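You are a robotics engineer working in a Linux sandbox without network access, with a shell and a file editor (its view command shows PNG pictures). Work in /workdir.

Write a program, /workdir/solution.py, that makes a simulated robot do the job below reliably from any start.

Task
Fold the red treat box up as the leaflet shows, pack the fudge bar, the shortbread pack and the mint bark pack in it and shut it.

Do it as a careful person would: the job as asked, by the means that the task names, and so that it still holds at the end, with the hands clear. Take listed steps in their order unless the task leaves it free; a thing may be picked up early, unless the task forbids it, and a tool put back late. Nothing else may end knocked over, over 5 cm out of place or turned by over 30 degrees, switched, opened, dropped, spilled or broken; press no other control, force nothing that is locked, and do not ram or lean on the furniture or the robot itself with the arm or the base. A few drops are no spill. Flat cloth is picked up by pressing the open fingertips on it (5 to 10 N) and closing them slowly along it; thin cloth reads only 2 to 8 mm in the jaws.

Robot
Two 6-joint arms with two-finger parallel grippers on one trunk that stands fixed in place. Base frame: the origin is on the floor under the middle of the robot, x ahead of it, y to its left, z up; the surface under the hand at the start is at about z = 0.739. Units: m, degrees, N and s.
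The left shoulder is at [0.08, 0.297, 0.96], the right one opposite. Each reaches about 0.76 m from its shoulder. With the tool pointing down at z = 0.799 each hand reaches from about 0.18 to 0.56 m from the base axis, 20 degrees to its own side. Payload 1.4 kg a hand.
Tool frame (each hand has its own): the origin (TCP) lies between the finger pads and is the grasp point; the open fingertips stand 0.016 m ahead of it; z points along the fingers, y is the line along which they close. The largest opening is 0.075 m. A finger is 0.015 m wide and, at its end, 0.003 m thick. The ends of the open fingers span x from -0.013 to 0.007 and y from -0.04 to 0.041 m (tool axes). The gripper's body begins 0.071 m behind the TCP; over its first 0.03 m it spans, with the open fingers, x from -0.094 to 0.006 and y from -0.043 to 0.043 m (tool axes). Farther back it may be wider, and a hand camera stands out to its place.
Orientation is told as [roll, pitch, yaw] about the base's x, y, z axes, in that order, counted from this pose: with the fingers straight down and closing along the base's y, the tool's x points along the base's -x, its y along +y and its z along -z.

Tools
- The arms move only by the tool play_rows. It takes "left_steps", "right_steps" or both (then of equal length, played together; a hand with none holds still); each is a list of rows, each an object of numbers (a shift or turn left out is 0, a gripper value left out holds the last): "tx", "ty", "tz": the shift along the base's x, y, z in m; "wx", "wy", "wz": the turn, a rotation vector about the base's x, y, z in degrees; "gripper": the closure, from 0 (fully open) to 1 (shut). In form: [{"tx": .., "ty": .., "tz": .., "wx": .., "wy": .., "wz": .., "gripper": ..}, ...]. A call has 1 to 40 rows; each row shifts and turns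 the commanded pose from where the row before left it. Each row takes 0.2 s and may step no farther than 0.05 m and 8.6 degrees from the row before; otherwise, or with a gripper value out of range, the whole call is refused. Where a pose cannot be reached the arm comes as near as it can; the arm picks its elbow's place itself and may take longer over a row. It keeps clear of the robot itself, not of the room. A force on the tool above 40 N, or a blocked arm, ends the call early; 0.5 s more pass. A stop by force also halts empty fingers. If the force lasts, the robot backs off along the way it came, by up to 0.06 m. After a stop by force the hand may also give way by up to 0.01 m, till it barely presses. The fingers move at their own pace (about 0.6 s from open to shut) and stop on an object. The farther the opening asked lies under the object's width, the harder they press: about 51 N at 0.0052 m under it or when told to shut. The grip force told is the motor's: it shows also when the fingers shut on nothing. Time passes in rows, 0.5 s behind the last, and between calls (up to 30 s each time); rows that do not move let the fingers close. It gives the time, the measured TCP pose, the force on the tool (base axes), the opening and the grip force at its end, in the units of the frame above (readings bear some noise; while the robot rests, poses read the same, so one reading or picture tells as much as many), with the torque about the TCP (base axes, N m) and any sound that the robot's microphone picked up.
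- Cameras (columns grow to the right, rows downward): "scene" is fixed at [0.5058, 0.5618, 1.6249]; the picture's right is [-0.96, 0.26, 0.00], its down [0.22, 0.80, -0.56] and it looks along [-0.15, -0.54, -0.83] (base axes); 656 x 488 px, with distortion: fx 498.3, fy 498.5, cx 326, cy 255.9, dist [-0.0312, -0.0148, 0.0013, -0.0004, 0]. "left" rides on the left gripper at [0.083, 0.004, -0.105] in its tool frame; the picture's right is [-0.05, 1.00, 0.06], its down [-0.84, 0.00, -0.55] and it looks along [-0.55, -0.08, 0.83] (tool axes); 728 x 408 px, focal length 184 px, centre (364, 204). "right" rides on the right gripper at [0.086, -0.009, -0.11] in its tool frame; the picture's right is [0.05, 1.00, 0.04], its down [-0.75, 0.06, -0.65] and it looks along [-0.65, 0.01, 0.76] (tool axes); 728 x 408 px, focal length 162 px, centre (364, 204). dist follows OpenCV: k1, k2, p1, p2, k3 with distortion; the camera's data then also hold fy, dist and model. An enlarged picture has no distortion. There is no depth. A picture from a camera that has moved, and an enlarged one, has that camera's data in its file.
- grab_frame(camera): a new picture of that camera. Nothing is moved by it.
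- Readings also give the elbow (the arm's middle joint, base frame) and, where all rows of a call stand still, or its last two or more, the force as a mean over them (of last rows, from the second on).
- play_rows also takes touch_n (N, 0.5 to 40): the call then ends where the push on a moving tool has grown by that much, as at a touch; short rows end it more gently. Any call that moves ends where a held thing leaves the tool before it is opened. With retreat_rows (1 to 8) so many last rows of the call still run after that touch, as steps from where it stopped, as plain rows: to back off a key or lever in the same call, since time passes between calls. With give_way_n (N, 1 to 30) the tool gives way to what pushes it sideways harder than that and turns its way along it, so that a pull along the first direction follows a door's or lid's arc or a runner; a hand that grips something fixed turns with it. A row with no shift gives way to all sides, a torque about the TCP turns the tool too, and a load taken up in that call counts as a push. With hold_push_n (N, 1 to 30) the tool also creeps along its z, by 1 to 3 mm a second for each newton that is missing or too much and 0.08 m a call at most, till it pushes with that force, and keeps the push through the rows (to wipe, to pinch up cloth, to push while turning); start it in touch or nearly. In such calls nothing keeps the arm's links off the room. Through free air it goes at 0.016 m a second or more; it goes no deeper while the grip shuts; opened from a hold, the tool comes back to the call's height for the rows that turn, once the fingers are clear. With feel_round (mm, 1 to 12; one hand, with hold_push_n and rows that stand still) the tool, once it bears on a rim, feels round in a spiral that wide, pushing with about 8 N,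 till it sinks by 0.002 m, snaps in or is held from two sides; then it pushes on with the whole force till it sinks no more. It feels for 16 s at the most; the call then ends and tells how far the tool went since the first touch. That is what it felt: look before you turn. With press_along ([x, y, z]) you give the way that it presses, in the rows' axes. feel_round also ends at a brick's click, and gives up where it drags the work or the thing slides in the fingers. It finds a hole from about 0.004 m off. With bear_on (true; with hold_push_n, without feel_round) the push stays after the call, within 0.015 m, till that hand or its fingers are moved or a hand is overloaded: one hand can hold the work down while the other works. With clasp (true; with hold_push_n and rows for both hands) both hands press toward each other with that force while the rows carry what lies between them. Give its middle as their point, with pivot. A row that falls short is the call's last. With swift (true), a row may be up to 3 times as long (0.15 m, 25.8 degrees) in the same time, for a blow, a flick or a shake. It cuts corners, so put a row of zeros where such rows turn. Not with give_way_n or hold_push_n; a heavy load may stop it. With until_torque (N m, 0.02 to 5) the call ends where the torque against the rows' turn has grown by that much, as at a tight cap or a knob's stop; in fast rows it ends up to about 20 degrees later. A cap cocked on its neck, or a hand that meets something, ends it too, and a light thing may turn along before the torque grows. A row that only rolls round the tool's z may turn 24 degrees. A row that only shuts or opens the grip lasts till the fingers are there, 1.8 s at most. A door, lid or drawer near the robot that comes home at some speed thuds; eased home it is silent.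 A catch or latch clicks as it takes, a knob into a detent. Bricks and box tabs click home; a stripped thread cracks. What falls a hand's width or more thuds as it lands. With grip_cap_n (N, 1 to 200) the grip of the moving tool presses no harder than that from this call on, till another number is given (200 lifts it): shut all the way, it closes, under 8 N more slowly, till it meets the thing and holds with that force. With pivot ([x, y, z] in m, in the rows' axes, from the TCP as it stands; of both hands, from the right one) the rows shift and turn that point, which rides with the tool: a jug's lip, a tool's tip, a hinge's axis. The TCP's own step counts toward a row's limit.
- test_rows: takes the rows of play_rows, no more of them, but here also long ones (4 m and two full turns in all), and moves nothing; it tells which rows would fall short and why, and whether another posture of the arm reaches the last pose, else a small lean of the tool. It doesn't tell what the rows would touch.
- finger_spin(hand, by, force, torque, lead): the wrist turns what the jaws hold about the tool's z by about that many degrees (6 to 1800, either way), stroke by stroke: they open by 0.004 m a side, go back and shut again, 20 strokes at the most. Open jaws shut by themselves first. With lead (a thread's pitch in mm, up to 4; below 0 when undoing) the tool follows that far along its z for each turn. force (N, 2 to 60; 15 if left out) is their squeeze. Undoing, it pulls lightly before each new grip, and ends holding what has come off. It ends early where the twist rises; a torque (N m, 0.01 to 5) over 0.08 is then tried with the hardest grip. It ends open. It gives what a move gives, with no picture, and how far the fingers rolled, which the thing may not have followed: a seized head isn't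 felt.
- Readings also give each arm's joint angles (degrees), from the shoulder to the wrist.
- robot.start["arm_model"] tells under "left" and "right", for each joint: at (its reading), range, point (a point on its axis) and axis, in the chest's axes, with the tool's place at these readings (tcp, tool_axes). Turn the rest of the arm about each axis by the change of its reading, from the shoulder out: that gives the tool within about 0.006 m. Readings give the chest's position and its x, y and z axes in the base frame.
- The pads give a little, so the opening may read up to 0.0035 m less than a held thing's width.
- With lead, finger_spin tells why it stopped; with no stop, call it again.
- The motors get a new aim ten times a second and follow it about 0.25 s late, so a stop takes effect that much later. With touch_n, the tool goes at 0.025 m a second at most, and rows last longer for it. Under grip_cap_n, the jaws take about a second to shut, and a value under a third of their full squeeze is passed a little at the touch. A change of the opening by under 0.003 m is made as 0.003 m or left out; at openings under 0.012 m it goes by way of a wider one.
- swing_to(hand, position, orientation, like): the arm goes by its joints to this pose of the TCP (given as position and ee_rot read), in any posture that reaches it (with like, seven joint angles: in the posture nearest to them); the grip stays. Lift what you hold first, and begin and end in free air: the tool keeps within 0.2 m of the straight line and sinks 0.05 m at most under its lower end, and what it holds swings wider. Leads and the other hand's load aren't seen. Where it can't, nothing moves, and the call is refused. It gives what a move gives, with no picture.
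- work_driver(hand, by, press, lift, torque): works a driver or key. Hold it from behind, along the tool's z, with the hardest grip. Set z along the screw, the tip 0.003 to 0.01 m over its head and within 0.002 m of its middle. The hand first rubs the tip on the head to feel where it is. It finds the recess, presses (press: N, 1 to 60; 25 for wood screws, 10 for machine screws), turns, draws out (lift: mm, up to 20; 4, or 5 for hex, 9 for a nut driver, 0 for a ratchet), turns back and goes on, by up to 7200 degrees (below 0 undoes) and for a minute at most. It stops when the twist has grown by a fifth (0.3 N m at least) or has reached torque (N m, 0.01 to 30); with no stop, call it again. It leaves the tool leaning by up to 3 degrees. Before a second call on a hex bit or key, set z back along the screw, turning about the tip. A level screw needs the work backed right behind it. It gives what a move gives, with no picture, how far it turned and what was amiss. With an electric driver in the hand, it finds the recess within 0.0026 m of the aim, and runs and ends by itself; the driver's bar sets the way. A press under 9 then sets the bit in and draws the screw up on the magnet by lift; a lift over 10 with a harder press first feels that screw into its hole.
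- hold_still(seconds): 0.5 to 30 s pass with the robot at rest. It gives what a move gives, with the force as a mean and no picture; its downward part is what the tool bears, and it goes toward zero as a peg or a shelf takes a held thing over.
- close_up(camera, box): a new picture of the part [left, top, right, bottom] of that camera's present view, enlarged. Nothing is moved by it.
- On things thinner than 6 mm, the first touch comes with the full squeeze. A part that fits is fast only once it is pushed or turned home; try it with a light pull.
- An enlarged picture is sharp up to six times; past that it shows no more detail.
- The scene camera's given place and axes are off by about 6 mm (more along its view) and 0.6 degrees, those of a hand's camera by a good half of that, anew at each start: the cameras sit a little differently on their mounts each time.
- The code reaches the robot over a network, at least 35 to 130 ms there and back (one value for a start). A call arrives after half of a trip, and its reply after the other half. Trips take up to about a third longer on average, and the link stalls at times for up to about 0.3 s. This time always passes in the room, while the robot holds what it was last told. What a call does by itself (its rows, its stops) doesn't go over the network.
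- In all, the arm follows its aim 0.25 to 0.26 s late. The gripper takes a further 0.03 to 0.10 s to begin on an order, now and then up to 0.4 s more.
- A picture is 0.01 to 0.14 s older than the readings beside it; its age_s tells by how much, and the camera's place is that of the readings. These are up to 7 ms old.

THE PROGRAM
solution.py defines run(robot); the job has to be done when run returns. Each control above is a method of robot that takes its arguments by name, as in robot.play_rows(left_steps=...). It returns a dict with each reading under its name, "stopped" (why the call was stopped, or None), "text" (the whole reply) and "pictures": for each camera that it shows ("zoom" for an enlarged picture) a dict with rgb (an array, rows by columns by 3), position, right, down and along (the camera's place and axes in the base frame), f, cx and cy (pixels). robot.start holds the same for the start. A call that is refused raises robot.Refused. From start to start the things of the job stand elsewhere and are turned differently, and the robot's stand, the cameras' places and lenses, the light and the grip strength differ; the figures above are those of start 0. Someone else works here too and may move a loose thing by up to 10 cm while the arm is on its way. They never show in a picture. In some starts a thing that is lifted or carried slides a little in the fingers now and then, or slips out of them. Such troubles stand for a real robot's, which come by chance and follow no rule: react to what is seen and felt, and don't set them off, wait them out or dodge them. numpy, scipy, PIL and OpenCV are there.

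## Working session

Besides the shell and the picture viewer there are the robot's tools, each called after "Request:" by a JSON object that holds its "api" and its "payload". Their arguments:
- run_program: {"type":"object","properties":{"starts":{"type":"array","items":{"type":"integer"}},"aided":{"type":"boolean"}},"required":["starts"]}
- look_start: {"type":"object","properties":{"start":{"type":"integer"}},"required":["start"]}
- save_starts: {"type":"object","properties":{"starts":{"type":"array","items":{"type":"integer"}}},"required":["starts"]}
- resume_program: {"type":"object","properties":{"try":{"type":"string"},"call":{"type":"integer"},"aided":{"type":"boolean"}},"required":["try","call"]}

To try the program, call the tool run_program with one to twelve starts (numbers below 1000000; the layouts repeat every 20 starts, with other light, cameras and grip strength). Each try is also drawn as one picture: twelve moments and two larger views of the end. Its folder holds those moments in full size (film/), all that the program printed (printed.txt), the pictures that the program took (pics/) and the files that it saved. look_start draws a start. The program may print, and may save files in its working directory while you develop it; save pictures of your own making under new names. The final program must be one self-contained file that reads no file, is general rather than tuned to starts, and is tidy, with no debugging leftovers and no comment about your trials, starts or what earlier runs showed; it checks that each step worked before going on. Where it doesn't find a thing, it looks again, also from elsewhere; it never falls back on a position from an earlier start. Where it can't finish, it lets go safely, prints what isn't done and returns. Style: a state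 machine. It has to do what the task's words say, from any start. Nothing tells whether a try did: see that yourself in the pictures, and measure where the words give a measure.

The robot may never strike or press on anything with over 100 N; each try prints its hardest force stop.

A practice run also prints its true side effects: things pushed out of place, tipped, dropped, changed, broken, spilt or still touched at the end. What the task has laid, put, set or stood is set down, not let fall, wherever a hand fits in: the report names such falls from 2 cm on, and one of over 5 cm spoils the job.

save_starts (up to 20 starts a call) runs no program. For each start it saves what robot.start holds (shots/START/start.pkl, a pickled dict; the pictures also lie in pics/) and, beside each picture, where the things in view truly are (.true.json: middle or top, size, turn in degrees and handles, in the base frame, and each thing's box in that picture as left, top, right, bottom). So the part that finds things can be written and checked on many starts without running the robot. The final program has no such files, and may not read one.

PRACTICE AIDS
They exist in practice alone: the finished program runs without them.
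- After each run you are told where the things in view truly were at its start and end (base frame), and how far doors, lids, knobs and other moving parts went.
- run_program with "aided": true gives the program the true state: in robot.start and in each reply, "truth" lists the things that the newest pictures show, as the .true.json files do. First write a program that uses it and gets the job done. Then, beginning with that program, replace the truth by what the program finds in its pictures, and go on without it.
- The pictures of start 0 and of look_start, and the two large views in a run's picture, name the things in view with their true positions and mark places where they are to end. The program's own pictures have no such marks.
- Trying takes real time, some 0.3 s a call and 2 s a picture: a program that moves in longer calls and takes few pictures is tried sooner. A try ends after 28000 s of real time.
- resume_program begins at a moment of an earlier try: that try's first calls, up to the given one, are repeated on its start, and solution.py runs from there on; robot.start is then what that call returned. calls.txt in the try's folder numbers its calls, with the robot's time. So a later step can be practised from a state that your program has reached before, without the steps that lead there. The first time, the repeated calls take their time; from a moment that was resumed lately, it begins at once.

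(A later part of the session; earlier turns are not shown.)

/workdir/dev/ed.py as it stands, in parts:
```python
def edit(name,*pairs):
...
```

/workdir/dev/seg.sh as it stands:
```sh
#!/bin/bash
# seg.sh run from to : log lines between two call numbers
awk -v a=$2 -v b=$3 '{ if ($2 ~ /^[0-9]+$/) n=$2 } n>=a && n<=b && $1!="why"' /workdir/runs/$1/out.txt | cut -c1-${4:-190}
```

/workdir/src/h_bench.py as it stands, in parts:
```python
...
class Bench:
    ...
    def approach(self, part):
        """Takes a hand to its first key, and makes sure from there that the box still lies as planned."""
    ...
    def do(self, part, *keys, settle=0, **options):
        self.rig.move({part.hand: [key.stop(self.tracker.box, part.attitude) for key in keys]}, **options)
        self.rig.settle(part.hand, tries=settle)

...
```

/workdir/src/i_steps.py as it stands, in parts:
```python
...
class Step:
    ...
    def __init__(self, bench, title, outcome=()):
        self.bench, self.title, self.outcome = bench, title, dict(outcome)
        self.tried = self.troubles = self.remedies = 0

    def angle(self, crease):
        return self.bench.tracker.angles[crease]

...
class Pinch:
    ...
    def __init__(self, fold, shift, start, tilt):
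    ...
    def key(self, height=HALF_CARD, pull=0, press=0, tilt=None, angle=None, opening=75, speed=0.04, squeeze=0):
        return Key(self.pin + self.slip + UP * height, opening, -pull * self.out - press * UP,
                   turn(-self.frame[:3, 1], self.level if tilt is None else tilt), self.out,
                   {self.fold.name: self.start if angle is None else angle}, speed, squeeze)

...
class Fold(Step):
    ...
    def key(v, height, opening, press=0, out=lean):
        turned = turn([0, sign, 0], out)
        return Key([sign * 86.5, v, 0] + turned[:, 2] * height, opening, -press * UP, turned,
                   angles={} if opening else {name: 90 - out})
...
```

```bash
cd /workdir && cat > /tmp/e.py <<'E'
from ed import edit
edit('i', '''        super().__init__(bench, title, {name: 82})
        self.name = name

    def done(self):
        return self.angle(self.name) > 78 - 4 * min(self.tried, 3)
''', '''        super().__init__(bench, title, {name: 85})
        self.name = name
        self.overbend, self.enough = (156, 79) if 'front' in name else (165, 84)

    def done(self):
        return self.angle(self.name) > self.enough - self.tried
''',
'''"""One hand holds a side wall; a fingertip of the other sweeps its ear far in, so that it rests square."""''',
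'''"""One hand holds a side wall; a fingertip of the other sweeps its ear far in, so that it rests square.
    A back ear that sticks out would jam the back wall."""''',
'''        bench.do(work, *keys[1:9], rest=1)
''', '''        bench.do(work, *keys[1:8], self.key(self.overbend + 4 * min(self.tried, 2), bench.scene, push=1.5), rest=2)
        self.tried += 1
''',
'''        bench.approach(work)
        self.tried += 1
        bench.do(work, *keys[1:8], self.key(self.overbend + 4 * min(self.tried, 2), bench.scene, push=1.5), rest=2)
        self.tried += 1
''','''        bench.approach(work)
        farthest = self.key(self.overbend + 4 * min(self.tried, 2), bench.scene, push=1.5)
        self.tried += 1
        bench.do(work, *keys[1:8], farthest, rest=2)
''')
E
dev/py /tmp/e.py; grep -n "class Ear" -A48 src/i_steps.py | head -60; cat src/j_job.py; python3 dev/mk.py 093_start49:459
```

```text
210:class Ear(Step):
211-    """One hand holds a side wall; a fingertip of the other sweeps its ear far in, so that it rests square.
212-    A back ear that sticks out would jam the back wall."""
213-    tries = 5
214-
215-    def __init__(self, bench, title, name):
216-        super().__init__(bench, title, {name: 85})
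217-        self.name = name
218-        self.overbend, self.enough = (156, 79) if 'front' in name else (165, 84)
219-
220-    def done(self):
221-        return self.angle(self.name) > self.enough - self.tried
222-
223-    def key(self, angle, scene, up=0, now=None, push=0.0):
224-        T = panel_poses({**scene.angles, self.name: angle})[self.name]
225-        at = np.array([side_of(self.name) * 113, -128 if 'front' in self.name else 128, -6]) * MM
226-        return Key(apply(T, at) / MM + UP * up, force=T[:3, 2] * push,
227-                   angles={self.name: angle if now is None else now}, speed=0.05)
228-
229-    def plan(self, scene):
230-        start = scene.angles[self.name]
231-        arc = [self.key(angle, scene, push=angle / 103) for angle in np.linspace(start, 155, 7)]
232-        keys = [self.key(start - 35, scene, 45, start), self.key(start - 35, scene, 0, start), *arc,
233-                self.key(115, scene), self.key(85, scene), self.key(68, scene, 0, 90), self.key(68, scene, 45, 90)]
234-        upright = ANY_WAY[overhang(ANY_WAY, unit(arc[-1].force * [1, 1, 0])) < 12]
235-        sweep = Role(keys[:2] + arc[3::3] + keys[-1:], upright, 4 * (1 + upright[:, 2, 2]), (self.name,), stroke=keys)
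236-        places = (70, 40, 10) if 'front' in self.name else (-70, -40, -10, 10)
237-        return self.bench.planner.duet(scene, [sweep], side_holds(scene, PANELS[self.name][0], places, 3))
238-
239-    def act(self, work, holder):
240-        bench, keys = self.bench, work.role.stroke
241-        hold_side(bench, holder)
242-        bench.approach(work)
243-        farthest = self.key(self.overbend + 4 * min(self.tried, 2), bench.scene, push=1.5)
244-        self.tried += 1
245-        bench.do(work, *keys[1:8], farthest, rest=2)
246-        bench.do(work, *keys[9:])
247-        bench.tracker.expect(self.outcome)
248-        bench.let_go(holder.hand)
249-
250-    def doubts(self):
251-        return [{self.name: (-50, 130)}]
252-
253-
254-class Roll:
255-    """The stroke that raises the front wall, rolls the inner wall over the ears and presses its tabs home."""
256-    LEAN = 22
257-
258-    def __init__(self, sign, raised, bent):


# ---- The job ----

def raised_sides(scene, angle=55):
    return [name for name in ('side+', 'side-') if scene.angles[name] > angle]


def mover(scene):
    """The kind of step by which the box can be moved, if any."""
    return Drag if raised_sides(scene) else Shove if raised_sides(scene, 15) else None


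def footprint(scene):
    """Points of the card that are low enough to meet a pack."""
    frames = panel_frames(scene.box, scene.angles)
    middles = [apply(T, np.r_[np.mean(panel[3], axis=0), 0] * MM) for T, panel in zip(frames, PANELS.values())]
    points = np.r_[rim_points(frames)[::3], middles]
    return points[points[:, 2] < scene.box[2, 3] + 0.03]


def pack_gap(places, tree):
    """How far a pack, or each of a stack of them, lies from the points in a tree."""
    return tree.query(apply(places, PACK_SPINE)[..., :2])[0].min(axis=-1) - PACK_HALF[1]


def rehearse(steps, scene):
    """How many of the steps can be done in a row, how well, and the points where card and hands come low."""
    count, merit, low = 0, 0.0, []
    with suppress(Trouble):
        for step in steps:
            for part in step.plan(scene):
                merit += part.merit
                low += [apply(key.stop(scene.box, part.attitude).pose, hand_spheres(key.opening * MM)[0])
                        for key in part.role.keys]
            count, scene = count + 1, scene.after(step.outcome)
    low = np.reshape(low, (-1, 3))
    return count, merit, low[low[:, 2] < scene.box[2, 3] + 0.04]


def best_place(box):
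    """Between the two arms, with the lid to the side that it is nearer to."""
    facing = 0 if abs(heading(box)) < 90 else 180
    return pose(turn(UP, facing), [0.395, -0.035 * cos(facing), box[2, 3]])


def working_places(scene):
    """Places that the box might be moved to, the likeliest first."""
    if mover(scene) is not Drag:
        return [scene.box @ pose(None, [side_of(name) * way, 0, 0])
                for name in raised_sides(scene, 15) for way in (0.09, 0.06)]
    best = best_place(scene.box)
    offsets = np.array(list(itertools.product(range(-2, 5), range(-7, 8), range(-3, 4)))) * [0.013, 0.025, 6]
    goals = pose(spin(2, np.radians(heading(best) + offsets[:, 2])), offsets * [1, 1, 0] + best[:3, 3])
    pressed = np.array([(0, -100, 0), (0, 285, 0), (66, 0, 0), (-66, 0, 0)]) * MM
    overhangs = np.maximum(0.02 - scene.room.inset(apply(goals, pressed)), 0).max(axis=1)
    return goals[np.argsort(np.linalg.norm(np.c_[offsets, overhangs] / [0.025, 0.06, 10, 0.015], axis=1))]


def open_places(scene):
    """The working places to which the way is free, each with the ground that is swept to get there."""
    least = min(0.015, scene.room.clearance((footprint(scene), 0)) - 0.005)
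    for goal in working_places(scene):
        swept = np.concatenate([apply(blend(scene.box, goal, s) @ inverse(scene.box), footprint(scene))
                                for s in np.linspace(0, 1, 12)])
        on_table = scene._replace(box=goal).supports([(40, 0, 0), (-40, 0, 0), (0, 110, 0)])
        if on_table and scene.room.clearance((swept, 0)) > least:
            yield goal, swept


def rearrangement(bench, steps):
    """Steps that take the box to where most of the given ones can be done, and packs out of their way."""
    scene, options = bench.scene._replace(packs={}), []
    for goal, swept in itertools.chain([(scene.box, footprint(scene))], open_places(scene)):
        drags = [] if goal is scene.box else [mover(scene)(bench, goal)]
        dragged, effort, _ = rehearse(drags, scene)
        if dragged == len(drags):
            count, merit, low = rehearse(steps, scene._replace(box=goal))
            needed = np.r_[swept, low]
            asides = [SetAside(bench, name, needed)
                      for name, T in bench.packs.items() if pack_gap(T, KDTree(needed[:, :2])) < 0.015]
            lopsided = max(abs(goal[1, 3] - best_place(goal)[1, 3]) - 0.03, 0)
            options.append((count, merit + effort - 3 * len(drags) - 2 * len(asides) - 150 * lopsided, asides + drags))
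            counts = [option[0] for option in options]
            if counts.count(len(steps)) >= 4 or sum(counts) + len(counts) > 300:
                break
    rearrangement.debug = [(o[0], round(o[1]), len(o[2])) for o in options]  # DEV
    return max(options, key=lambda option: option[:2])[2]


def leaflet(bench):
    """The steps in the leaflet's order; of the two sides, the one that is easier to reach comes first."""
    signs = (('+', 1), ('-', -1))
    sides = [Fold(bench, 'fold a side wall up', 'side' + mark, crease=(86.5 * sign, 0, 90 - 90 * sign),
                  length=49, shifts=(0, 28, -28, 55, -55), goal=94, enough=88, tilt=35) for mark, sign in signs]
    sides.sort(key=lambda step: rehearse([step], bench.scene._replace(packs={}))[:2], reverse=True)
    return [*sides,
            *(Ear(bench, 'fold a front ear in', 'front ear' + mark) for mark, _ in signs),
            Fold(bench, 'ease the inner wall off the table', 'inner', crease=(0, -144, -90),
                 length=50, shifts=(0, 20, -20), goal=90, enough=8, tilt=26),
            Front(bench),
            *(Ear(bench, 'fold a back ear in', 'back ear' + mark) for mark, _ in signs),
            *(Fold(bench, 'fold a lid wing up', 'wing' + mark, crease=(82.2 * sign, 240, 90 - 90 * sign),
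                   length=40.6, shifts=(0, 22, -22), goal=100, enough=90) for mark, sign in signs),
            Fold(bench, 'fold the lid flap up', 'flap', crease=(0, 313.8, 90),
                 length=40.2, shifts=(0, 22, -22), goal=58, enough=52),
            Lift(bench), Stand(bench), *(Pack(bench, name) for name in PACK_HUES), Shut(bench), Nudge(bench)]


class Job:
    """The state machine. Each state is a method that returns the next state, or None at the end."""
    MOST_SETBACKS = 40

    def __init__(self, robot):
        self.bench = Bench(robot)
        self.agenda = None
        self.parts = []
        self.weighed = {None}

    def newly_movable(self):
        return mover(self.bench.scene) not in self.weighed

    def survey(self):
        self.bench.survey()
        self.agenda = leaflet(self.bench)
        return self.choose

    def choose(self):
        if not self.agenda:
            return self.leave
        step = self.agenda[0]
        if step.done():
            return self.advance
        return self.give_up if step.tried >= step.tries or step.troubles >= 8 else self.plan

    def advance(self):
        self.agenda.pop(0).finish()
        self.bench.planner.shunned, self.parts = [], []
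        return self.rearrange if self.agenda and self.newly_movable() else self.choose

    def give_up(self):
        return self.advance if self.agenda[0].optional else self.leave

    def plan(self):
        step = self.agenda[0]
        step.prepare()
        try:
            self.parts = step.plan(self.bench.scene)
        except Trouble as trouble:
            if step.remedies >= 3:
                print(f'Cannot {step.title}: {trouble}.')
                return self.give_up
            return self.rearrange
        awkward = sum(part.merit for part in self.parts) < -18
        return self.rearrange if awkward and (self.newly_movable() or not step.remedies) else self.act

    def rearrange(self):
        step = self.agenda[0]
        step.remedies += 1
        self.weighed.add(mover(self.bench.scene))
        self.agenda[:0] = step.remedy(self.agenda)
        return self.choose

    def act(self):
        for hand in HANDS:
            if [part.hand for part in self.parts] != [hand]:
                self.bench.park(hand)
        try:
            self.agenda[0].act(*self.parts)
        except Outdated:
            self.agenda[0].troubles += 1
            return self.choose
        return self.check

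    def check(self):
        doubts = self.agenda[0].doubts()
        for helper in self.parts[1:]:
            self.bench.park(helper.hand)
        if doubts is not None:
            self.bench.inspect(self.parts[0].hand, doubts)
        if not self.agenda[0].advanced():
            self.bench.planner.shunned += self.parts
        return self.choose

    def recover(self):
        if self.agenda is None:
            return self.leave
        self.agenda[0].troubles += 1
        for part in self.parts:
            self.bench.withdraw(part.hand)
        return self.check if self.parts and self.agenda[0].troubles < 8 else self.choose

    def leave(self):
        for hand in HANDS:
            with suppress(Trouble):
                self.bench.withdraw(hand)
                self.bench.park(hand)

    def run(self):
        state, setbacks = self.survey, 0
        while state:
            try:
                state = state()
            except Exception as trouble:
                print(f'Setback: {trouble}.')
                if state == self.leave:
                    break
                setbacks += 1
                state = self.recover if setbacks < self.MOST_SETBACKS else self.leave
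        self.report()

    def report(self):
        if self.agenda is None:
            print('Not done: the whole job.')
        elif self.agenda:
            print(f'Not done: {"; ".join(step.title for step in self.agenda)}.')
        else:
            print('The box is folded, packed and shut.')


def run(robot):
    Job(robot).run()
199395
```

Request:
{"api": "resume_program", "payload": {"try": "093_start49", "call": 459, "aided": true}}

```text
start 49: the program ran to its end; ended at 1406 s after 346 calls; force stops 0; side effects: treat box hangs over the edge; picture: runs/094_start49/film.png
truly, at the start (base frame, m): red treat box middle [0.438, 0.17, 0.735], turned -140.0 degrees; fudge bar middle [0.628, 0.537, 0.743], turned -41.0 degrees; red treat box inside top [0.439, 0.169, 0.737], turned -140.0 degrees; shortbread pack middle [0.409, 0.458, 0.744], turned -118.0 degrees; mint bark pack middle [0.588, -0.238, 0.744], turned -121.0 degrees; red treat box right side middle [0.353, 0.099, 0.735], turned to 0.0 degrees (shut 90.0, open 0.0); red treat box inner wall middle [0.329, 0.302, 0.735], turned to 0.0 degrees (shut 90.0, open 0.0); red treat box wall top middle [0.346, 0.281, 0.735], turned to -0.0 degrees (shut 90.0, open 0.0); red treat box right back ear middle [0.427, 0.01, 0.735], turned to 0.0 degrees (shut 90.0, open 0.0); red treat box front wall middle [0.364, 0.26, 0.735], turned to -0.0 degrees (shut 90.0, open 0.0); red treat box right front ear middle [0.278, 0.189, 0.735], turned to -0.0 degrees (shut 90.0, open 0.0); red treat box left front ear middle [0.449, 0.331, 0.735], turned to -0.0 degrees (shut 90.0, open 0.0); red treat box right lid wing middle [0.508, -0.072, 0.735], turned to 0.0 degrees (shut 90.0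, open 0.0); red treat box back wall middle [0.513, 0.081, 0.735], turned to -0.0 degrees (shut 90.0, open 0.0); red treat box left side middle [0.524, 0.241, 0.735], turned to 0.0 degrees (shut 90.0, open 0.0); red treat box lid middle [0.584, -0.005, 0.735], turned to 0.0 degrees (shut 90.0, open 0.0)
truly, at the end (base frame, m): red treat box middle [0.393, 0.033, 0.735], turned -178.0 degrees; fudge bar middle [0.628, 0.537, 0.743], turned -41.0 degrees; red treat box inside top [0.394, 0.031, 0.737], turned -178.0 degrees; shortbread pack middle [0.409, 0.458, 0.744], turned -118.0 degrees; mint bark pack middle [0.528, -0.392, 0.744], turned 170.0 degrees; red treat box lid flap middle [0.403, -0.217, 0.906], turned to 56.4 degrees (shut 90.0, open 0.0); red treat box wall top middle [0.39, 0.122, 0.785], turned to 89.3 degrees (shut 90.0, open 0.0); red treat box front wall middle [0.39, 0.125, 0.76], turned to 89.4 degrees (shut 90.0, open 0.0); red treat box right lid wing middle [0.318, -0.151, 0.842], turned to 89.6 degrees (shut 90.0, open 0.0)
truly, parts that move: red treat box right side turns from 90 (shut) to 0 (open) degrees: 0 at the start, 0 to 150.1 on the way, 89.2 at the end; red treat box inner wall turns from 90 (shut) to 0 (open) degrees: 0 at the start, 0 to 108.5 on the way, 89.8 at the end; red treat box wall top turns from 90 (shut) to 0 (open) degrees: -0 at the start, -0 to 96.3 on the way, 89.3 at the end; red treat box right back ear turns from 90 (shut) to 0 (open) degrees: 0 at the start, -32.9 to 164.8 on the way, 85.3 at the end; red treat box front wall turns from 90 (shut) to 0 (open) degrees: -0 at the start, -0.1 to 90.5 on the way, 89.4 at the end; red treat box right front ear turns from 90 (shut) to 0 (open) degrees: -0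 at the start, -32.5 to 172 on the way, 89.6 at the end; red treat box left front ear turns from 90 (shut) to 0 (open) degrees: -0 at the start, -32 to 161.7 on the way, 89.6 at the end; red treat box right lid wing turns from 90 (shut) to 0 (open) degrees: 0 at the start, 0 to 157.2 on the way, 89.6 at the end
Setback in act: a hand fell short of its path.
Setback in act: a hand fell short of its path.
Setback in act: a hand fell short of its path.
Setback in act: a hand fell short of its path.
Setback in act: a hand fell short of its path.
Setback in act: a hand fell short of its path.
Not done: pack the mint bark pack; pack the shortbread pack; pack the fudge bar; shut the lid; push the box wholly onto the table.
```

```bash
cd /workdir && python3 dev/brief.py 094 | fold -w 200; dev/seg.sh 094_start49 0 30 200 | tail -14;  awk '/Lift/{p=1} p' runs/094_start49/out.txt | grep -v '^why' | cut -c1-220 | head -90
```

```text
094_start49 |459 be- 87 87 |486 Drag |500 wing+ 26 62 82 87 90 |568 wing- 7/0 0 12 30 60 90 |636 flap 27 56 |662 Lift |684 Stand |703 mbp [act: a hand fell short of its path.] [act: a hand fell short 
of its path.] [act: a hand fell short of its path.] [act: a hand fell short of its path.] [act: a hand fell short of its path.] [act: a hand fell short of its path.] [Not done: pack the mint bark pack
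; pack the shortbread pack; pack the fudge bar; shu] END 805 t1405 be+=85 back=37 lid=8 flap=56 

MARK 662 Lift:_
ACT 662 t1201 Lift:_ R(82 252 133)z(0 0 -100)x(0 100 0)0 L(0 -52 2)z(0 0 -100)x(87 -50 0)-0
look 668 sl 0.97 (382 37 -177) 0s
do 669 L(7 -50 2) e(7 2 0) F(-2 4 23)
look 673 sr 0.86 (382 38 -177) 0s
do 675 R(81 270 21) e(-1 0 -1) F(1 1 -2) o23/0
do 676 R(80 270 22) e(-2 0 0) F(-2 0 0) o3/22
do 677 R(83 157 157) e(0 7 -7) F(4 7 -6) o3/22
do 678 R(82 248 78) e(-1 -4 2) F(1 0 6) o3/24 lid=10
do 679 R(81 250 124) e(-1 -2 -2) F(1 0 -4) o23/0 lid=-2
do 680 L(0 -52 71) e(0 0 -4) F(0 0 -3)
look 684 sr 0.87 (382 38 -177) back~14/15 0s
MARK 684 Stand:_
ACT 684 t1242 Stand:_ R(0 310 65)z(0 0 -100)x(100 0 0)-0 L(-40 -52 2)z(-10 18 -98)x(99 1 -10)-9
look 690 sl 0.95 (381 38 -177) 0s
do 691 L(-34 -52 2) e(6 0 0) F(-1 -1 23) back=15
look 695 sr 0.91 (381 38 -178) 0s
do 697 R(1 22 185) e(1 -2 -1) F(8 7 -3) lid=26
do 698 R(1 308 64) e(1 -2 -1) F(7 -5 2) lid=8
do 699 L(-42 -52 72) e(-2 0 -3) F(1 0 -3)
look 703 sr 0.85 (382 38 -177) back~36/37 lid~9/8 1s
MARK 703 Pack:mbp
ACT 703 t1285 Pack:mbp R(0 58 92)z(0 0 -100)x(98 -20 0)-0
pack 707 mbp 0.67 (524 -382 171) err (-3 -4 0) true (528 -392 170)
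NOTE ['the right forearm leant on something, up to 5 N']
NOTE ['the right forearm leant on something, up to 9 N', 'stopped in row 2 (right hand): the arm was blocked (forearm on something outside); the commanded pose is now the measured one']
do 709 R(-155 434 20) e(0 0 0) F(1 0 1) o65/0 back=37
PRINT Setback in act: a hand fell short of its path.
look 718 slr 0.94 (381 38 -177) 0s
pack 718 mbp 0.62 (513 -384 172) err (10 2 1) true (528 -392 170)
ACT 718 t1302 Pack:mbp R(0 58 92)z(0 0 -100)x(98 -19 0)-1
pack 724 mbp 0.62 (521 -380 172) err (2 -4 1) true (528 -392 170)
NOTE ['the right forearm leant on something, up to 9 N']
NOTE ['the right forearm leant on something, up to 13 N', 'stopped in row 2 (right hand): the arm was blocked (forearm on something outside); the commanded pose is now the measured one']
do 727 R(-140 431 13) e(0 0 0) F(2 -1 1) o65/0
PRINT Setback in act: a hand fell short of its path.
NOTE ['the right forearm leant on something, up to 5 N']
look 736 slr 0.94 (382 38 -177) 0s
pack 736 mbp 0.62 (513 -385 172) err (10 2 1) true (528 -392 170)
ACT 736 t1323 Pack:mbp R(0 58 92)z(0 0 -100)x(98 -19 0)-1
pack 742 mbp 0.64 (519 -381 171) err (5 -3 0) true (528 -392 170)
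NOTE ['the right forearm leant on something, up to 4 N']
NOTE ['the right forearm leant on something, up to 6 N']
NOTE ['the right forearm leant on something, up to 9 N', 'stopped in row 2 (right hand): the arm was blocked (forearm on something outside); the commanded pose is now the measured one']
do 745 R(-137 431 14) e(0 0 0) F(2 0 0) o65/0
PRINT Setback in act: a hand fell short of its path.
look 754 slr 0.94 (382 38 -177) 0s
pack 754 mbp 0.61 (513 -384 173) err (10 2 2) true (528 -392 170)
ACT 754 t1343 Pack:mbp R(0 58 92)z(0 0 -100)x(98 -18 0)-2
pack 760 mbp 0.63 (519 -380 171) err (5 -3 0) true (528 -392 170)
NOTE ['the right forearm leant on something, up to 8 N']
NOTE ['the right forearm leant on something, up to 11 N', 'stopped in row 2 (right hand): the arm was blocked (forearm on something outside); the commanded pose is now the measured one']
do 763 R(-135 431 14) e(0 0 0) F(2 0 0) o65/0
PRINT Setback in act: a hand fell short of its path.
look 772 slr 0.94 (382 38 -177) 0s
pack 772 mbp 0.63 (513 -385 171) err (10 2 1) true (528 -392 170)
ACT 772 t1364 Pack:mbp R(0 58 92)z(0 0 -100)x(98 -20 0)-2
pack 778 mbp 0.62 (523 -381 172) err (0 -4 1) true (528 -392 170)
NOTE ['the right forearm leant on something, up to 6 N']
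NOTE ['the right forearm leant on something, up to 11 N', 'stopped in row 2 (right hand): the arm was blocked (forearm on something outside); the commanded pose is now the measured one']
do 781 R(-141 430 14) e(0 0 0) F(3 -1 0) o65/0
PRINT Setback in act: a hand fell short of its path.
look 790 slr 0.94 (381 38 -177) 0s
pack 790 mbp 0.62 (513 -385 172) err (10 2 1) true (528 -392 170)
ACT 790 t1384 Pack:mbp R(0 58 92)z(0 0 -100)x(98 -19 0)-2
pack 796 mbp 0.64 (523 -383 171) err (1 -2 0) true (528 -392 170)
NOTE ['the right forearm leant on something, up to 4 N']
NOTE ['the right forearm leant on something, up to 7 N']
NOTE ['the right forearm leant on something, up to 12 N', 'stopped in row 2 (right hand): the arm was blocked (forearm on something outside); the commanded pose is now the measured one']
do 799 R(-140 433 13) e(0 0 0) F(2 0 1) o65/0
PRINT Setback in act: a hand fell short of its path.
PRINT Not done: pack the mint bark pack; pack the shortbread pack; pack the fudge bar; shut the lid; push the box wholly onto the table.
END 805 t1405 be+=85 back=37 side+=89 wing+=90 lid=8 be-=87 side-=89 wing-=90 fe+=90 top=89 inner=90 front=89 flap=56 fe-=90
```

```bash
cd /workdir && cat src/d_rig.py src/e_plan.py
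```

```text
# ---- Moving ----

class Trouble(Exception):
    """A step did not go as planned."""


class Outdated(Exception):
    """A thing no longer lies where it did when the step was planned; nothing has been touched yet."""


class Stop(NamedTuple):
    """A point of a hand's path in the base frame; push is a force and where on the hand it acts."""
    pose: np.ndarray
    opening: float
    push: np.ndarray = np.zeros(6)
    speed: float = 0.08


class Rig:
    """Moves both arms along fingertip paths, making up for their errors and their friction."""
    ROW_S = 0.2
    JAW_RATE = 0.06

    def __init__(self, robot):
        self.robot = robot
        self.arms = {hand: Arm(hand, robot.start) for hand in HANDS}
        self.reply = robot.start
        self.clicks = 0

    def move(self, paths, rest=0, **options):
        """paths: for each hand the stops to pass; the hands reach their n-th stops together."""
        last = {hand: Stop(arm.tip_pose(arm.aim), arm.jaws, arm.push) for hand, arm in self.arms.items()}
        tracks = {hand: [] for hand in paths}
        for stops in zip(*paths.values()):
            seconds = 0.0
            for hand, stop in zip(paths, stops):
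                way = gap(last[hand].pose, stop.pose)
                seconds = max(seconds, np.linalg.norm(way[:3]) / stop.speed,
                              np.linalg.norm(way[3:]) * 0.12 / stop.speed,
                              abs(stop.opening - last[hand].opening) / self.JAW_RATE,
                              np.linalg.norm(stop.push - last[hand].push) / 30)
            count = max(1, math.ceil(seconds / self.ROW_S - 0.05))
            for hand, stop in zip(paths, stops):
                A, last[hand] = last[hand], stop
                for s in np.arange(1, count + 1) / count:
                    q, room = self.arms[hand].joints_for(blend(A.pose, stop.pose, s))
                    if room < -0.06:
                        raise Trouble(f'the {hand} hand cannot reach {np.round(stop.pose[:3, 3], 3).tolist()}')
                    opening = A.opening + s * (stop.opening - A.opening)
                    tracks[hand].append((q, opening, A.push + s * (stop.push - A.push)))
        self.play(tracks, rest, **options)

    def swing(self, hand, route, opening, **options):
        """Through joint space by way of the given joint angles."""
        arm = self.arms[hand]
        track = []
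        for a, b in zip([arm.aim] + list(route), route):
            pace = np.abs(b - a) / np.radians([30, 25, 25, 40, 45, 60])
            track += list(np.linspace(a, b, math.ceil(pace.max() / self.ROW_S) + 2)[1:])
        self.play({hand: [(q, opening, np.zeros(6)) for q in track]}, **options)
        self.anchor(hand)

    def anchor(self, hand):
        """Rows are relative, so an absolute order now and then keeps the commanded pose known."""
        arm = self.arms[hand]
        attitude = Rotation.from_matrix(arm.commanded[:3, :3] @ TOOL_DOWN).as_euler('xyz', degrees=True)
        position = arm.commanded[:3, 3]
        with suppress(self.robot.Refused):
            arm.read(self.robot.swing_to(hand=hand, position=position.tolist(), orientation=attitude.tolist()))

    def play(self, tracks, rest=0, leads=None, **options):
        """tracks: for each hand and row the joint angles, the opening and the push."""
        rows = [{} for _ in next(iter(tracks.values()))]
        for hand, track in tracks.items():
            arm = self.arms[hand]
            for row, (q, opening, push) in zip(rows, track):
                strain, lag = arm.strain(q, push), arm.lag(q)
                urge = 12 * (q - arm.aim) + (strain - arm.strain(q, arm.push)) * [1, 1, 1, 0, 0, 0]
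                arm.lead = np.clip(arm.lead + urge, -lag, lag) if leads is None else leads[hand]
                sent = np.clip(q + arm.lead + strain, arm.chain.low + 0.005, arm.chain.high - 0.005)
                arm.aim, arm.jaws, arm.push = q, opening, push
                row[hand] = arm.chain.forward(sent), opening
        self.send(rows + rows[-1:] * rest, **options)

    def send(self, rows, carrying=False, **options):
        """rows: for each row and hand the pose to command and the opening."""
        while rows:
            steps, reached = {hand: [] for hand in rows[0]}, []
            before = {hand: self.arms[hand].commanded for hand in steps}
            for row in rows:
                ways = {hand: gap(before[hand], row[hand][0]) * np.repeat([1, 180 / math.pi], 3) for hand in row}
                parts = math.ceil(max(max(np.linalg.norm(way[:3]) / 0.049, np.linalg.norm(way[3:]) / 8.5, 1)
                                      for way in ways.values()))
                if len(reached) + parts > 40:
                    break
                reached += [len(set(reached))] * parts
                for hand, (before[hand], opening) in row.items():
                    step = dict(zip(('tx', 'ty', 'tz', 'wx', 'wy', 'wz'), (ways[hand] / parts).tolist()))
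                    steps[hand] += [dict(step, gripper=float(np.clip(1 - opening / FULL_OPENING, 0, 1)))] * parts
            self.reply = self.robot.play_rows(**{hand + '_steps': steps[hand] for hand in steps}, **options)
            text = self.reply['text']
            self.clicks += sum(line.count('click') for line in text.splitlines() if 'heard' in line)
            extra = [l for l in text.split('\n') if not l.startswith(('left_', 'right_', 'time', 'chest', 'stops so')) and 'joints allow' not in l]  # DEV
            if extra: P('NOTE', [e[:150] for e in extra])  # DEV
            cut = self.reply['stopped'] or 'out of reach' in text
            for hand, arm in self.arms.items():
                arm.read(self.reply)
                if hand in steps:
                    arm.commanded = arm.reading if cut else before[hand]
            if not cut:
                rows = rows[reached[-1] + 1:]
            elif 'left the tool' in text and not carrying:
                for hand in steps:
                    self.anchor(hand)
                row = re.search(r'stopped in row (\d+)', text)
                rows = rows[reached[min(int(row[1]), len(reached)) - 1 if row else -1]:]
            else:
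                for hand in steps:
                    self.arms[hand].aim, self.arms[hand].push = self.arms[hand].q, np.zeros(6)
                raise Trouble('a hand fell short of its path')

    def settle(self, hand, within=0.0015, tries=4):
        """Nudges the joints against their friction till the fingertips are where they were sent."""
        arm = self.arms[hand]
        for _ in range(tries):
            if np.linalg.norm(arm.miss()) < within:
                break
            error = arm.aim - arm.loaded()
            sign = np.sign(error) * (np.abs(error) > np.radians([0.07, 0.07, 0.07, 0.12, 0.15, 0.4]))
            lead = sign * np.maximum(sign * (arm.lead + error), 0.85 * arm.lag(arm.q))
            self.play({hand: [(arm.aim, arm.jaws, arm.push)]}, rest=1, leads={hand: lead})


# ---- Planning ----

def build_hand():
    """The hand as spheres in the fingertip frame (mm): centre, radius and which jaw moves it."""
    spheres = []
    for height, count in ((1, 2), (10, 2), (20, 3), (32, 4), (45, 4), (58, 4), (74, 5)):
        radius = np.interp(height, [0, 27, 66], [1.2, 3, 11.5])
        heel = np.interp(height, [0, 50, 72], [-5, -50, -92])
        for x in np.linspace(7 - radius, heel + radius, count):
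            spheres += [(x, jaw * radius, -height, radius, jaw) for jaw in (-1, 1)]
    spheres += [(x, y, -102, 17, 0) for x in (-8, -44, -80) for y in (-42, -14, 14, 42)]
    spheres += [(-44, 0, -145, 32, 0), (20, 0, -135, 10, 0), (55, 0, -135, 10, 0), (92, 0, -132, 18, 0)]
    return np.array(spheres)


HAND_SPHERES = build_hand()
PACK_HALF = np.array([0.052, 0.021, 0.0105])
PACK_SPINE = np.linspace([-0.04, 0, 0], [0.04, 0, 0], 5)


class Block(NamedTuple):
    """A cuboid that the arms keep clear of."""
    pose: np.ndarray
    half: np.ndarray


def panel_blocks(box, angles, leave_out=()):
    blocks = []
    for name, T in panel_poses(angles).items():
        if name not in leave_out:
            low, high = np.min(PANELS[name][3], axis=0), np.max(PANELS[name][3], axis=0)
            blocks.append(Block(box @ T @ pose(None, np.r_[low + high, 0] * MM / 2), np.r_[high - low, 3] * MM / 2))
    return blocks


class Scene(NamedTuple):
    """What the arms work on and keep clear of, as it is or as it will be."""
    box: np.ndarray
    angles: dict
    packs: dict
    room: 'Room'

    def after(self, angles):
        return self._replace(angles={**self.angles, **angles})

    def without(self, pack):
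        return self._replace(packs={name: T for name, T in self.packs.items() if name != pack})

    def card_clearance(self, spheres, leave_out=()):
        table = Block(self.box @ pose(None, [0, 0, -0.1 - HALF_CARD * MM]), np.array([2, 2, 0.1]))
        return block_clearance(*spheres, panel_blocks(self.box, self.angles, leave_out) + [table])

    def pack_clearance(self, spheres):
        return block_clearance(*spheres, [Block(T, PACK_HALF) for T in self.packs.values()])

    def supports(self, points):
        """Whether the table is under points that are given in the box frame, in mm."""
        return self.room.inset(apply(self.box, np.asarray(points) * MM)).min() > 0.012


def hand_spheres(opening, bare=0.0):
    hand = HAND_SPHERES[-HAND_SPHERES[:, 2] >= bare]
    return hand[:, :3] * MM + np.outer(hand[:, 4], [0, opening / 2, 0]), hand[:, 3] * MM


def arm_spheres(arm, q, opening, bare=0.0, tip=None):
    """Centres and radii of spheres that cover hand, wrist and forearm, but for `bare` mm of the fingers."""
    local, radii = hand_spheres(opening, bare)
    tip = arm.tip_pose(q) if tip is None else tip
    ends = limb_ends(arm.chain, q)
    limbs = np.concatenate([ends[..., 5:7, 0, :], ends[..., 3:9, 1, :][..., [0, 2, 4], :],
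                            np.linspace(ends[..., 8, 0, :], ends[..., 8, 1, :], 5, axis=-2)], axis=-2)
    true_from_read = tip @ pose(None, [0, 0, -TIP]) @ inverse(arm.chain.forward(q))
    return (np.concatenate([apply(tip, local), apply(true_from_read, limbs)], axis=-2),
            np.r_[radii, np.full(limbs.shape[-2], 0.038)])


def block_clearance(centres, radii, blocks):
    least = np.full(centres.shape[:-2], 1.0)
    for block in blocks:
        beyond = np.abs((centres - block.pose[:3, 3]) @ block.pose[:3, :3]) - block.half
        distance = np.sqrt((np.maximum(beyond, 0) ** 2).sum(axis=-1))
        least = np.minimum(least, (distance - radii).min(axis=-1))
    return least


def attitudes(tilts, yaw_step=15):
    """Attitudes of the hand: leaning by the given angles to all sides, and turned about its own axis."""
    result = []
    for tilt in tilts:
        for way in range(0, 360 if tilt else 1, 30):
            lean = turn([cos(way), sin(way), 0], tilt)
            result += list(lean @ spin(2, np.radians(np.arange(0, 360, yaw_step))) @ TOOL_DOWN)
    return np.array(result)


ANY_WAY = attitudes((0, 12, 24, 36, 44))


def across(closing, leans, pointing=-UP):
    """Attitudes whose jaws close along a line, either way round, leaning about that line by the given angles."""
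    return np.array([np.c_[np.cross(y, pointing), y, pointing] @ turn([0, 1, 0], lean)
                     for y in (unit(closing), -unit(closing)) for lean in leans])


def overhang(R, direction):
    """By how many degrees the leading edge of the shut fingers leans toward a level direction."""
    edges = R @ np.array([(x, y, -27) for x in (-24, 0) for y in (-3.7, 3.7)]).T
    return np.degrees(np.arctan2(np.asarray(direction) @ edges, UP @ edges)).max(axis=-1)


class Key(NamedTuple):
    """A moment of a stroke, in the box frame and in mm.

    at: where the fingertip is; that is the middle between the two, unless `other` gives the direction
    from the working finger to the other one. turned: the hand's turn from its chosen attitude.
    angles: the creases that differ at this moment from what they are before the stroke."""
    at: tuple
    opening: float = 0.0
    force: tuple = (0, 0, 0)
    turned: np.ndarray = np.eye(3)
    other: tuple = (0, 0, 0)
    angles: dict = {}
    speed: float = 0.06
    squeeze: float = 0.0
    contact: tuple = (0, 0, 0)

    def stop(self, box, attitude):
        R = self.turned @ attitude
        contact = (self.contact - np.sign(R[..., 1] @ self.other)[..., None] * [0, self.opening / 2, 0]) * MM
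        place = np.asarray(self.at) * MM - (R @ contact[..., None])[..., 0]
        force = np.broadcast_to(box[:3, :3] @ self.force, contact.shape)
        return Stop(box @ pose(R, place), max(self.opening - self.squeeze, 0) * MM,
                    np.concatenate([force, contact], -1), self.speed)


class Role(NamedTuple):
    """One way for a hand to do its part: its keys, the attitudes to choose from and what each costs.

    touches: the panels that the last `depth` mm of the fingers may meet. stroke: what the keys stem from."""
    keys: list
    attitudes: np.ndarray
    cost: np.ndarray = 0.0
    touches: tuple = ()
    depth: float = 50.0
    stroke: object = None


class Part(NamedTuple):
    """A role as given to a hand."""
    hand: str
    attitude: np.ndarray
    role: Role
    merit: float
    limbs: np.ndarray


def shortfall(margin, enough):
    """Cost of a margin: none where it is enough, and growing steeply as it goes to zero."""
    return np.where(margin > 0, 10 * np.maximum(1 - margin / enough, 0) ** 2, np.inf)


class Planner:
    """Chooses hands and attitudes for strokes, shunning those that have just failed, and finds free ways."""

    def __init__(self, arms):
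        self.arms = arms
        self.random = np.random.default_rng(0)
        self.shunned = []
        self.why = []  # DEV

    def parts(self, scene, hand, role, states=({},), keep=40):
        """The best attitudes for a role; states are further crease angles to keep clear of at its last key."""
        arm = self.arms[hand]
        R, cost = role.attitudes, np.broadcast_to(role.cost, len(role.attitudes))
        cost = cost + sum(0.5 + 2 * np.isclose(R, part.attitude).all(axis=(1, 2))
                          for part in self.shunned if part.hand == hand)
        margins, limbs = np.ones((len(R), 5)), np.zeros((len(R), 0, 2, len(LIMBS), 2, 3))
        for key in role.keys:
            stop = key.stop(scene.box, R)
            q, room = arm.joints_for(stop.pose)
            both = np.stack([q, q + arm.strain(q, stop.push)], axis=1)
            room = np.minimum(room, np.minimum(both - arm.chain.low, arm.chain.high - both).min(axis=(1, 2)))
            ends = limb_ends(arm.chain, both)
            limbs = np.concatenate([limbs, ends[:, None]], axis=1)
            whole, lower, upper = (arm_spheres(arm, q, key.opening * MM, bare, stop.pose)
                                   for bare in (0, 15, role.depth))
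            card = np.ones(len(R))
            for angles in states if key is role.keys[-1] else [{}]:
                then = scene.after({**key.angles, **angles})
                card = np.min([card, then.card_clearance(lower, role.touches),
                               then.card_clearance(upper, set(PANELS) - set(role.touches))], axis=0)
            margins = np.minimum(margins, np.c_[room - 0.035, trunk_clearance(ends).min(axis=1) - 0.004, card - 0.002,
                                                scene.pack_clearance(whole) - 0.002,
                                                scene.room.clearance(whole) - 0.003])
            fit = (margins > 0).all(axis=1)
            if not fit.any():
                self.why.append((hand, I(key.at), I((margins > 0).sum(0)), I(margins[np.argmax((margins * [0.15, 1, 1, 1, 1]).min(1))] * [57, 1e3, 1e3, 1e3, 1e3])))  # DEV
                return []
            R, cost, margins, limbs = R[fit], cost[fit], margins[fit], limbs[fit]
        cost = cost + shortfall(margins, np.array([0.15, 0.02, 0.01, 0.01, 0.025])).sum(axis=1)
        order = list(np.argsort(cost))
        return [Part(hand, R[i], role, -cost[i], limbs[i]) for i in order[:keep // 2] + order[keep // 2:4 * keep:7]]

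    def solo(self, scene, roles):
        """The best hand and attitude for one of the roles, which come in the order of preference."""
        best = None
        for role in roles:
            if best and best.merit > -np.min(role.cost) - 0.3:
                break
            for part in self.parts(scene, 'left', role, keep=2) + self.parts(scene, 'right', role, keep=2):
                if best is None or part.merit > best.merit:
                    best = part
        if best is None:
            raise Trouble('no hand can reach it')
        return [best]

    def duet(self, scene, works, helps, together=False):
        """A part for each hand. The helper waits at its last key, unless both pass their keys together."""
        best, pair = -np.inf, None
        states = [{} if together else key.angles for role in works[:1] for key in role.keys]
        states = [s for i, s in enumerate(states) if s not in states[:i]]
        for worker, helper in (HANDS, HANDS[::-1]):
            working = [part for role in works for part in self.parts(scene, worker, role)]
            helping = [part for role in helps if working for part in self.parts(scene, helper, role, states)]
            self.why.append((worker, len(working), len(helping)))  # DEV
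            if not helping:
                continue
            merits = np.array([part.merit for part in helping])
            others = np.array([part.limbs if together else part.limbs[-1:] for part in helping])
            for work in sorted(working, key=lambda part: -part.merit):
                hopeful = np.flatnonzero(work.merit + merits > best)
                if not len(hopeful):
                    break
                apart = np.ones(len(hopeful))
                for n in reversed(range(len(work.limbs))):
                    apart = np.minimum(apart, arms_clearance(others[hopeful, n * together], work.limbs[n]).min(axis=1))
                    hopeful, apart = hopeful[apart > 0.012], apart[apart > 0.012]
                merit = work.merit + merits[hopeful] - shortfall(apart - 0.012, 0.03)
                if len(merit) and merit.max() > best:
                    best, other = merit.max(), helping[hopeful[merit.argmax()]]
                    pair = [work._replace(merit=best - other.merit), other]
        if pair is None:
            raise Trouble('the hands cannot both reach their places')
        return pair

    def clearances(self, scene, hand, q, opening, load=None):
        """How far joint angles keep an arm, and a load (points in its fingertip frame), from each kind of thing."""
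        arm, other = self.arms[hand], self.arms[OTHER[hand]]
        ends = limb_ends(arm.chain, q)
        centres, radii = spheres = arm_spheres(arm, q, opening)
        if load is not None:
            spheres = (np.concatenate([centres, apply(arm.tip_pose(q), load)], axis=-2),
                       np.r_[radii, [0.012] * len(load)])
        margins = [scene.card_clearance(spheres), scene.pack_clearance(spheres), scene.room.clearance(spheres) - 0.01,
                   trunk_clearance(ends) - 0.002]
        for held in (other.aim, other.chain.solve(other.commanded)[0]):
            margins.append(arms_clearance(ends, limb_ends(other.chain, held)) - 0.012)
        return np.stack(margins, axis=-1)

    def route(self, scene, hand, goal, opening, load=None):
        """Joint angles to pass on a free way to the goal."""
        arm = self.arms[hand]
        ends = np.array([arm.aim, goal])
        at_ends = self.clearances(scene, hand, ends, opening, load) - 0.004
        if at_ends[1].min() < -0.014:
            raise Trouble(f'there is no room for the {hand} hand')
        routes = ends[None]
        for spread in (0.15, 0.3, 0.5, 0.7, 0.7, 0.7, 0.7):
            routes = routes[np.argsort(np.abs(np.diff(routes, axis=1)).sum(axis=(1, 2)))]
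            for samples, kept in ((3, 40), (8, 8), (32, 1)):
                ways = np.linspace(routes[:, :-1], routes[:, 1:], samples, axis=2)
                from_ends = np.linalg.norm(ways[..., None, :] - ends, axis=-1)
                wanted = np.minimum((at_ends + 0.03 * from_ends[..., None]).min(axis=-2), 0.02)
                free = (self.clearances(scene, hand, ways, opening, load) >= wanted).all(axis=(1, 2, 3))
                routes = routes[free][:kept]
            if len(routes):
                return routes[0, 1:]
            shares = np.sort(self.random.uniform(-0.2, 1.2, (150, 2, 1)).clip(0, 1), axis=1)
            noise = self.random.normal(0, spread, (150, 1, 6)) + self.random.normal(0, spread / 2, (150, 2, 6))
            raised = self.random.uniform(0, 2 * spread, (150, 1, 1)) * np.array([0, -0.6, -0.4, 0.6, 0, 0])
            vias = ends[0] + shares * (goal - ends[0]) + noise * self.random.uniform(0, 1, (150, 1, 1)) + raised
            inset = np.array([0.1, 0.1, 0.1, 0.1, 0.35, 0.1])
            vias = np.clip(vias, arm.chain.low + inset + [0, 0, 0.5, 0, 0, 0], arm.chain.high - inset)
            routes = np.concatenate([np.tile(ends[:1], (150, 1, 1)), vias, np.tile(ends[1:], (150, 1, 1))], axis=1)
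        raise Trouble(f'the {hand} hand has no free way')
```

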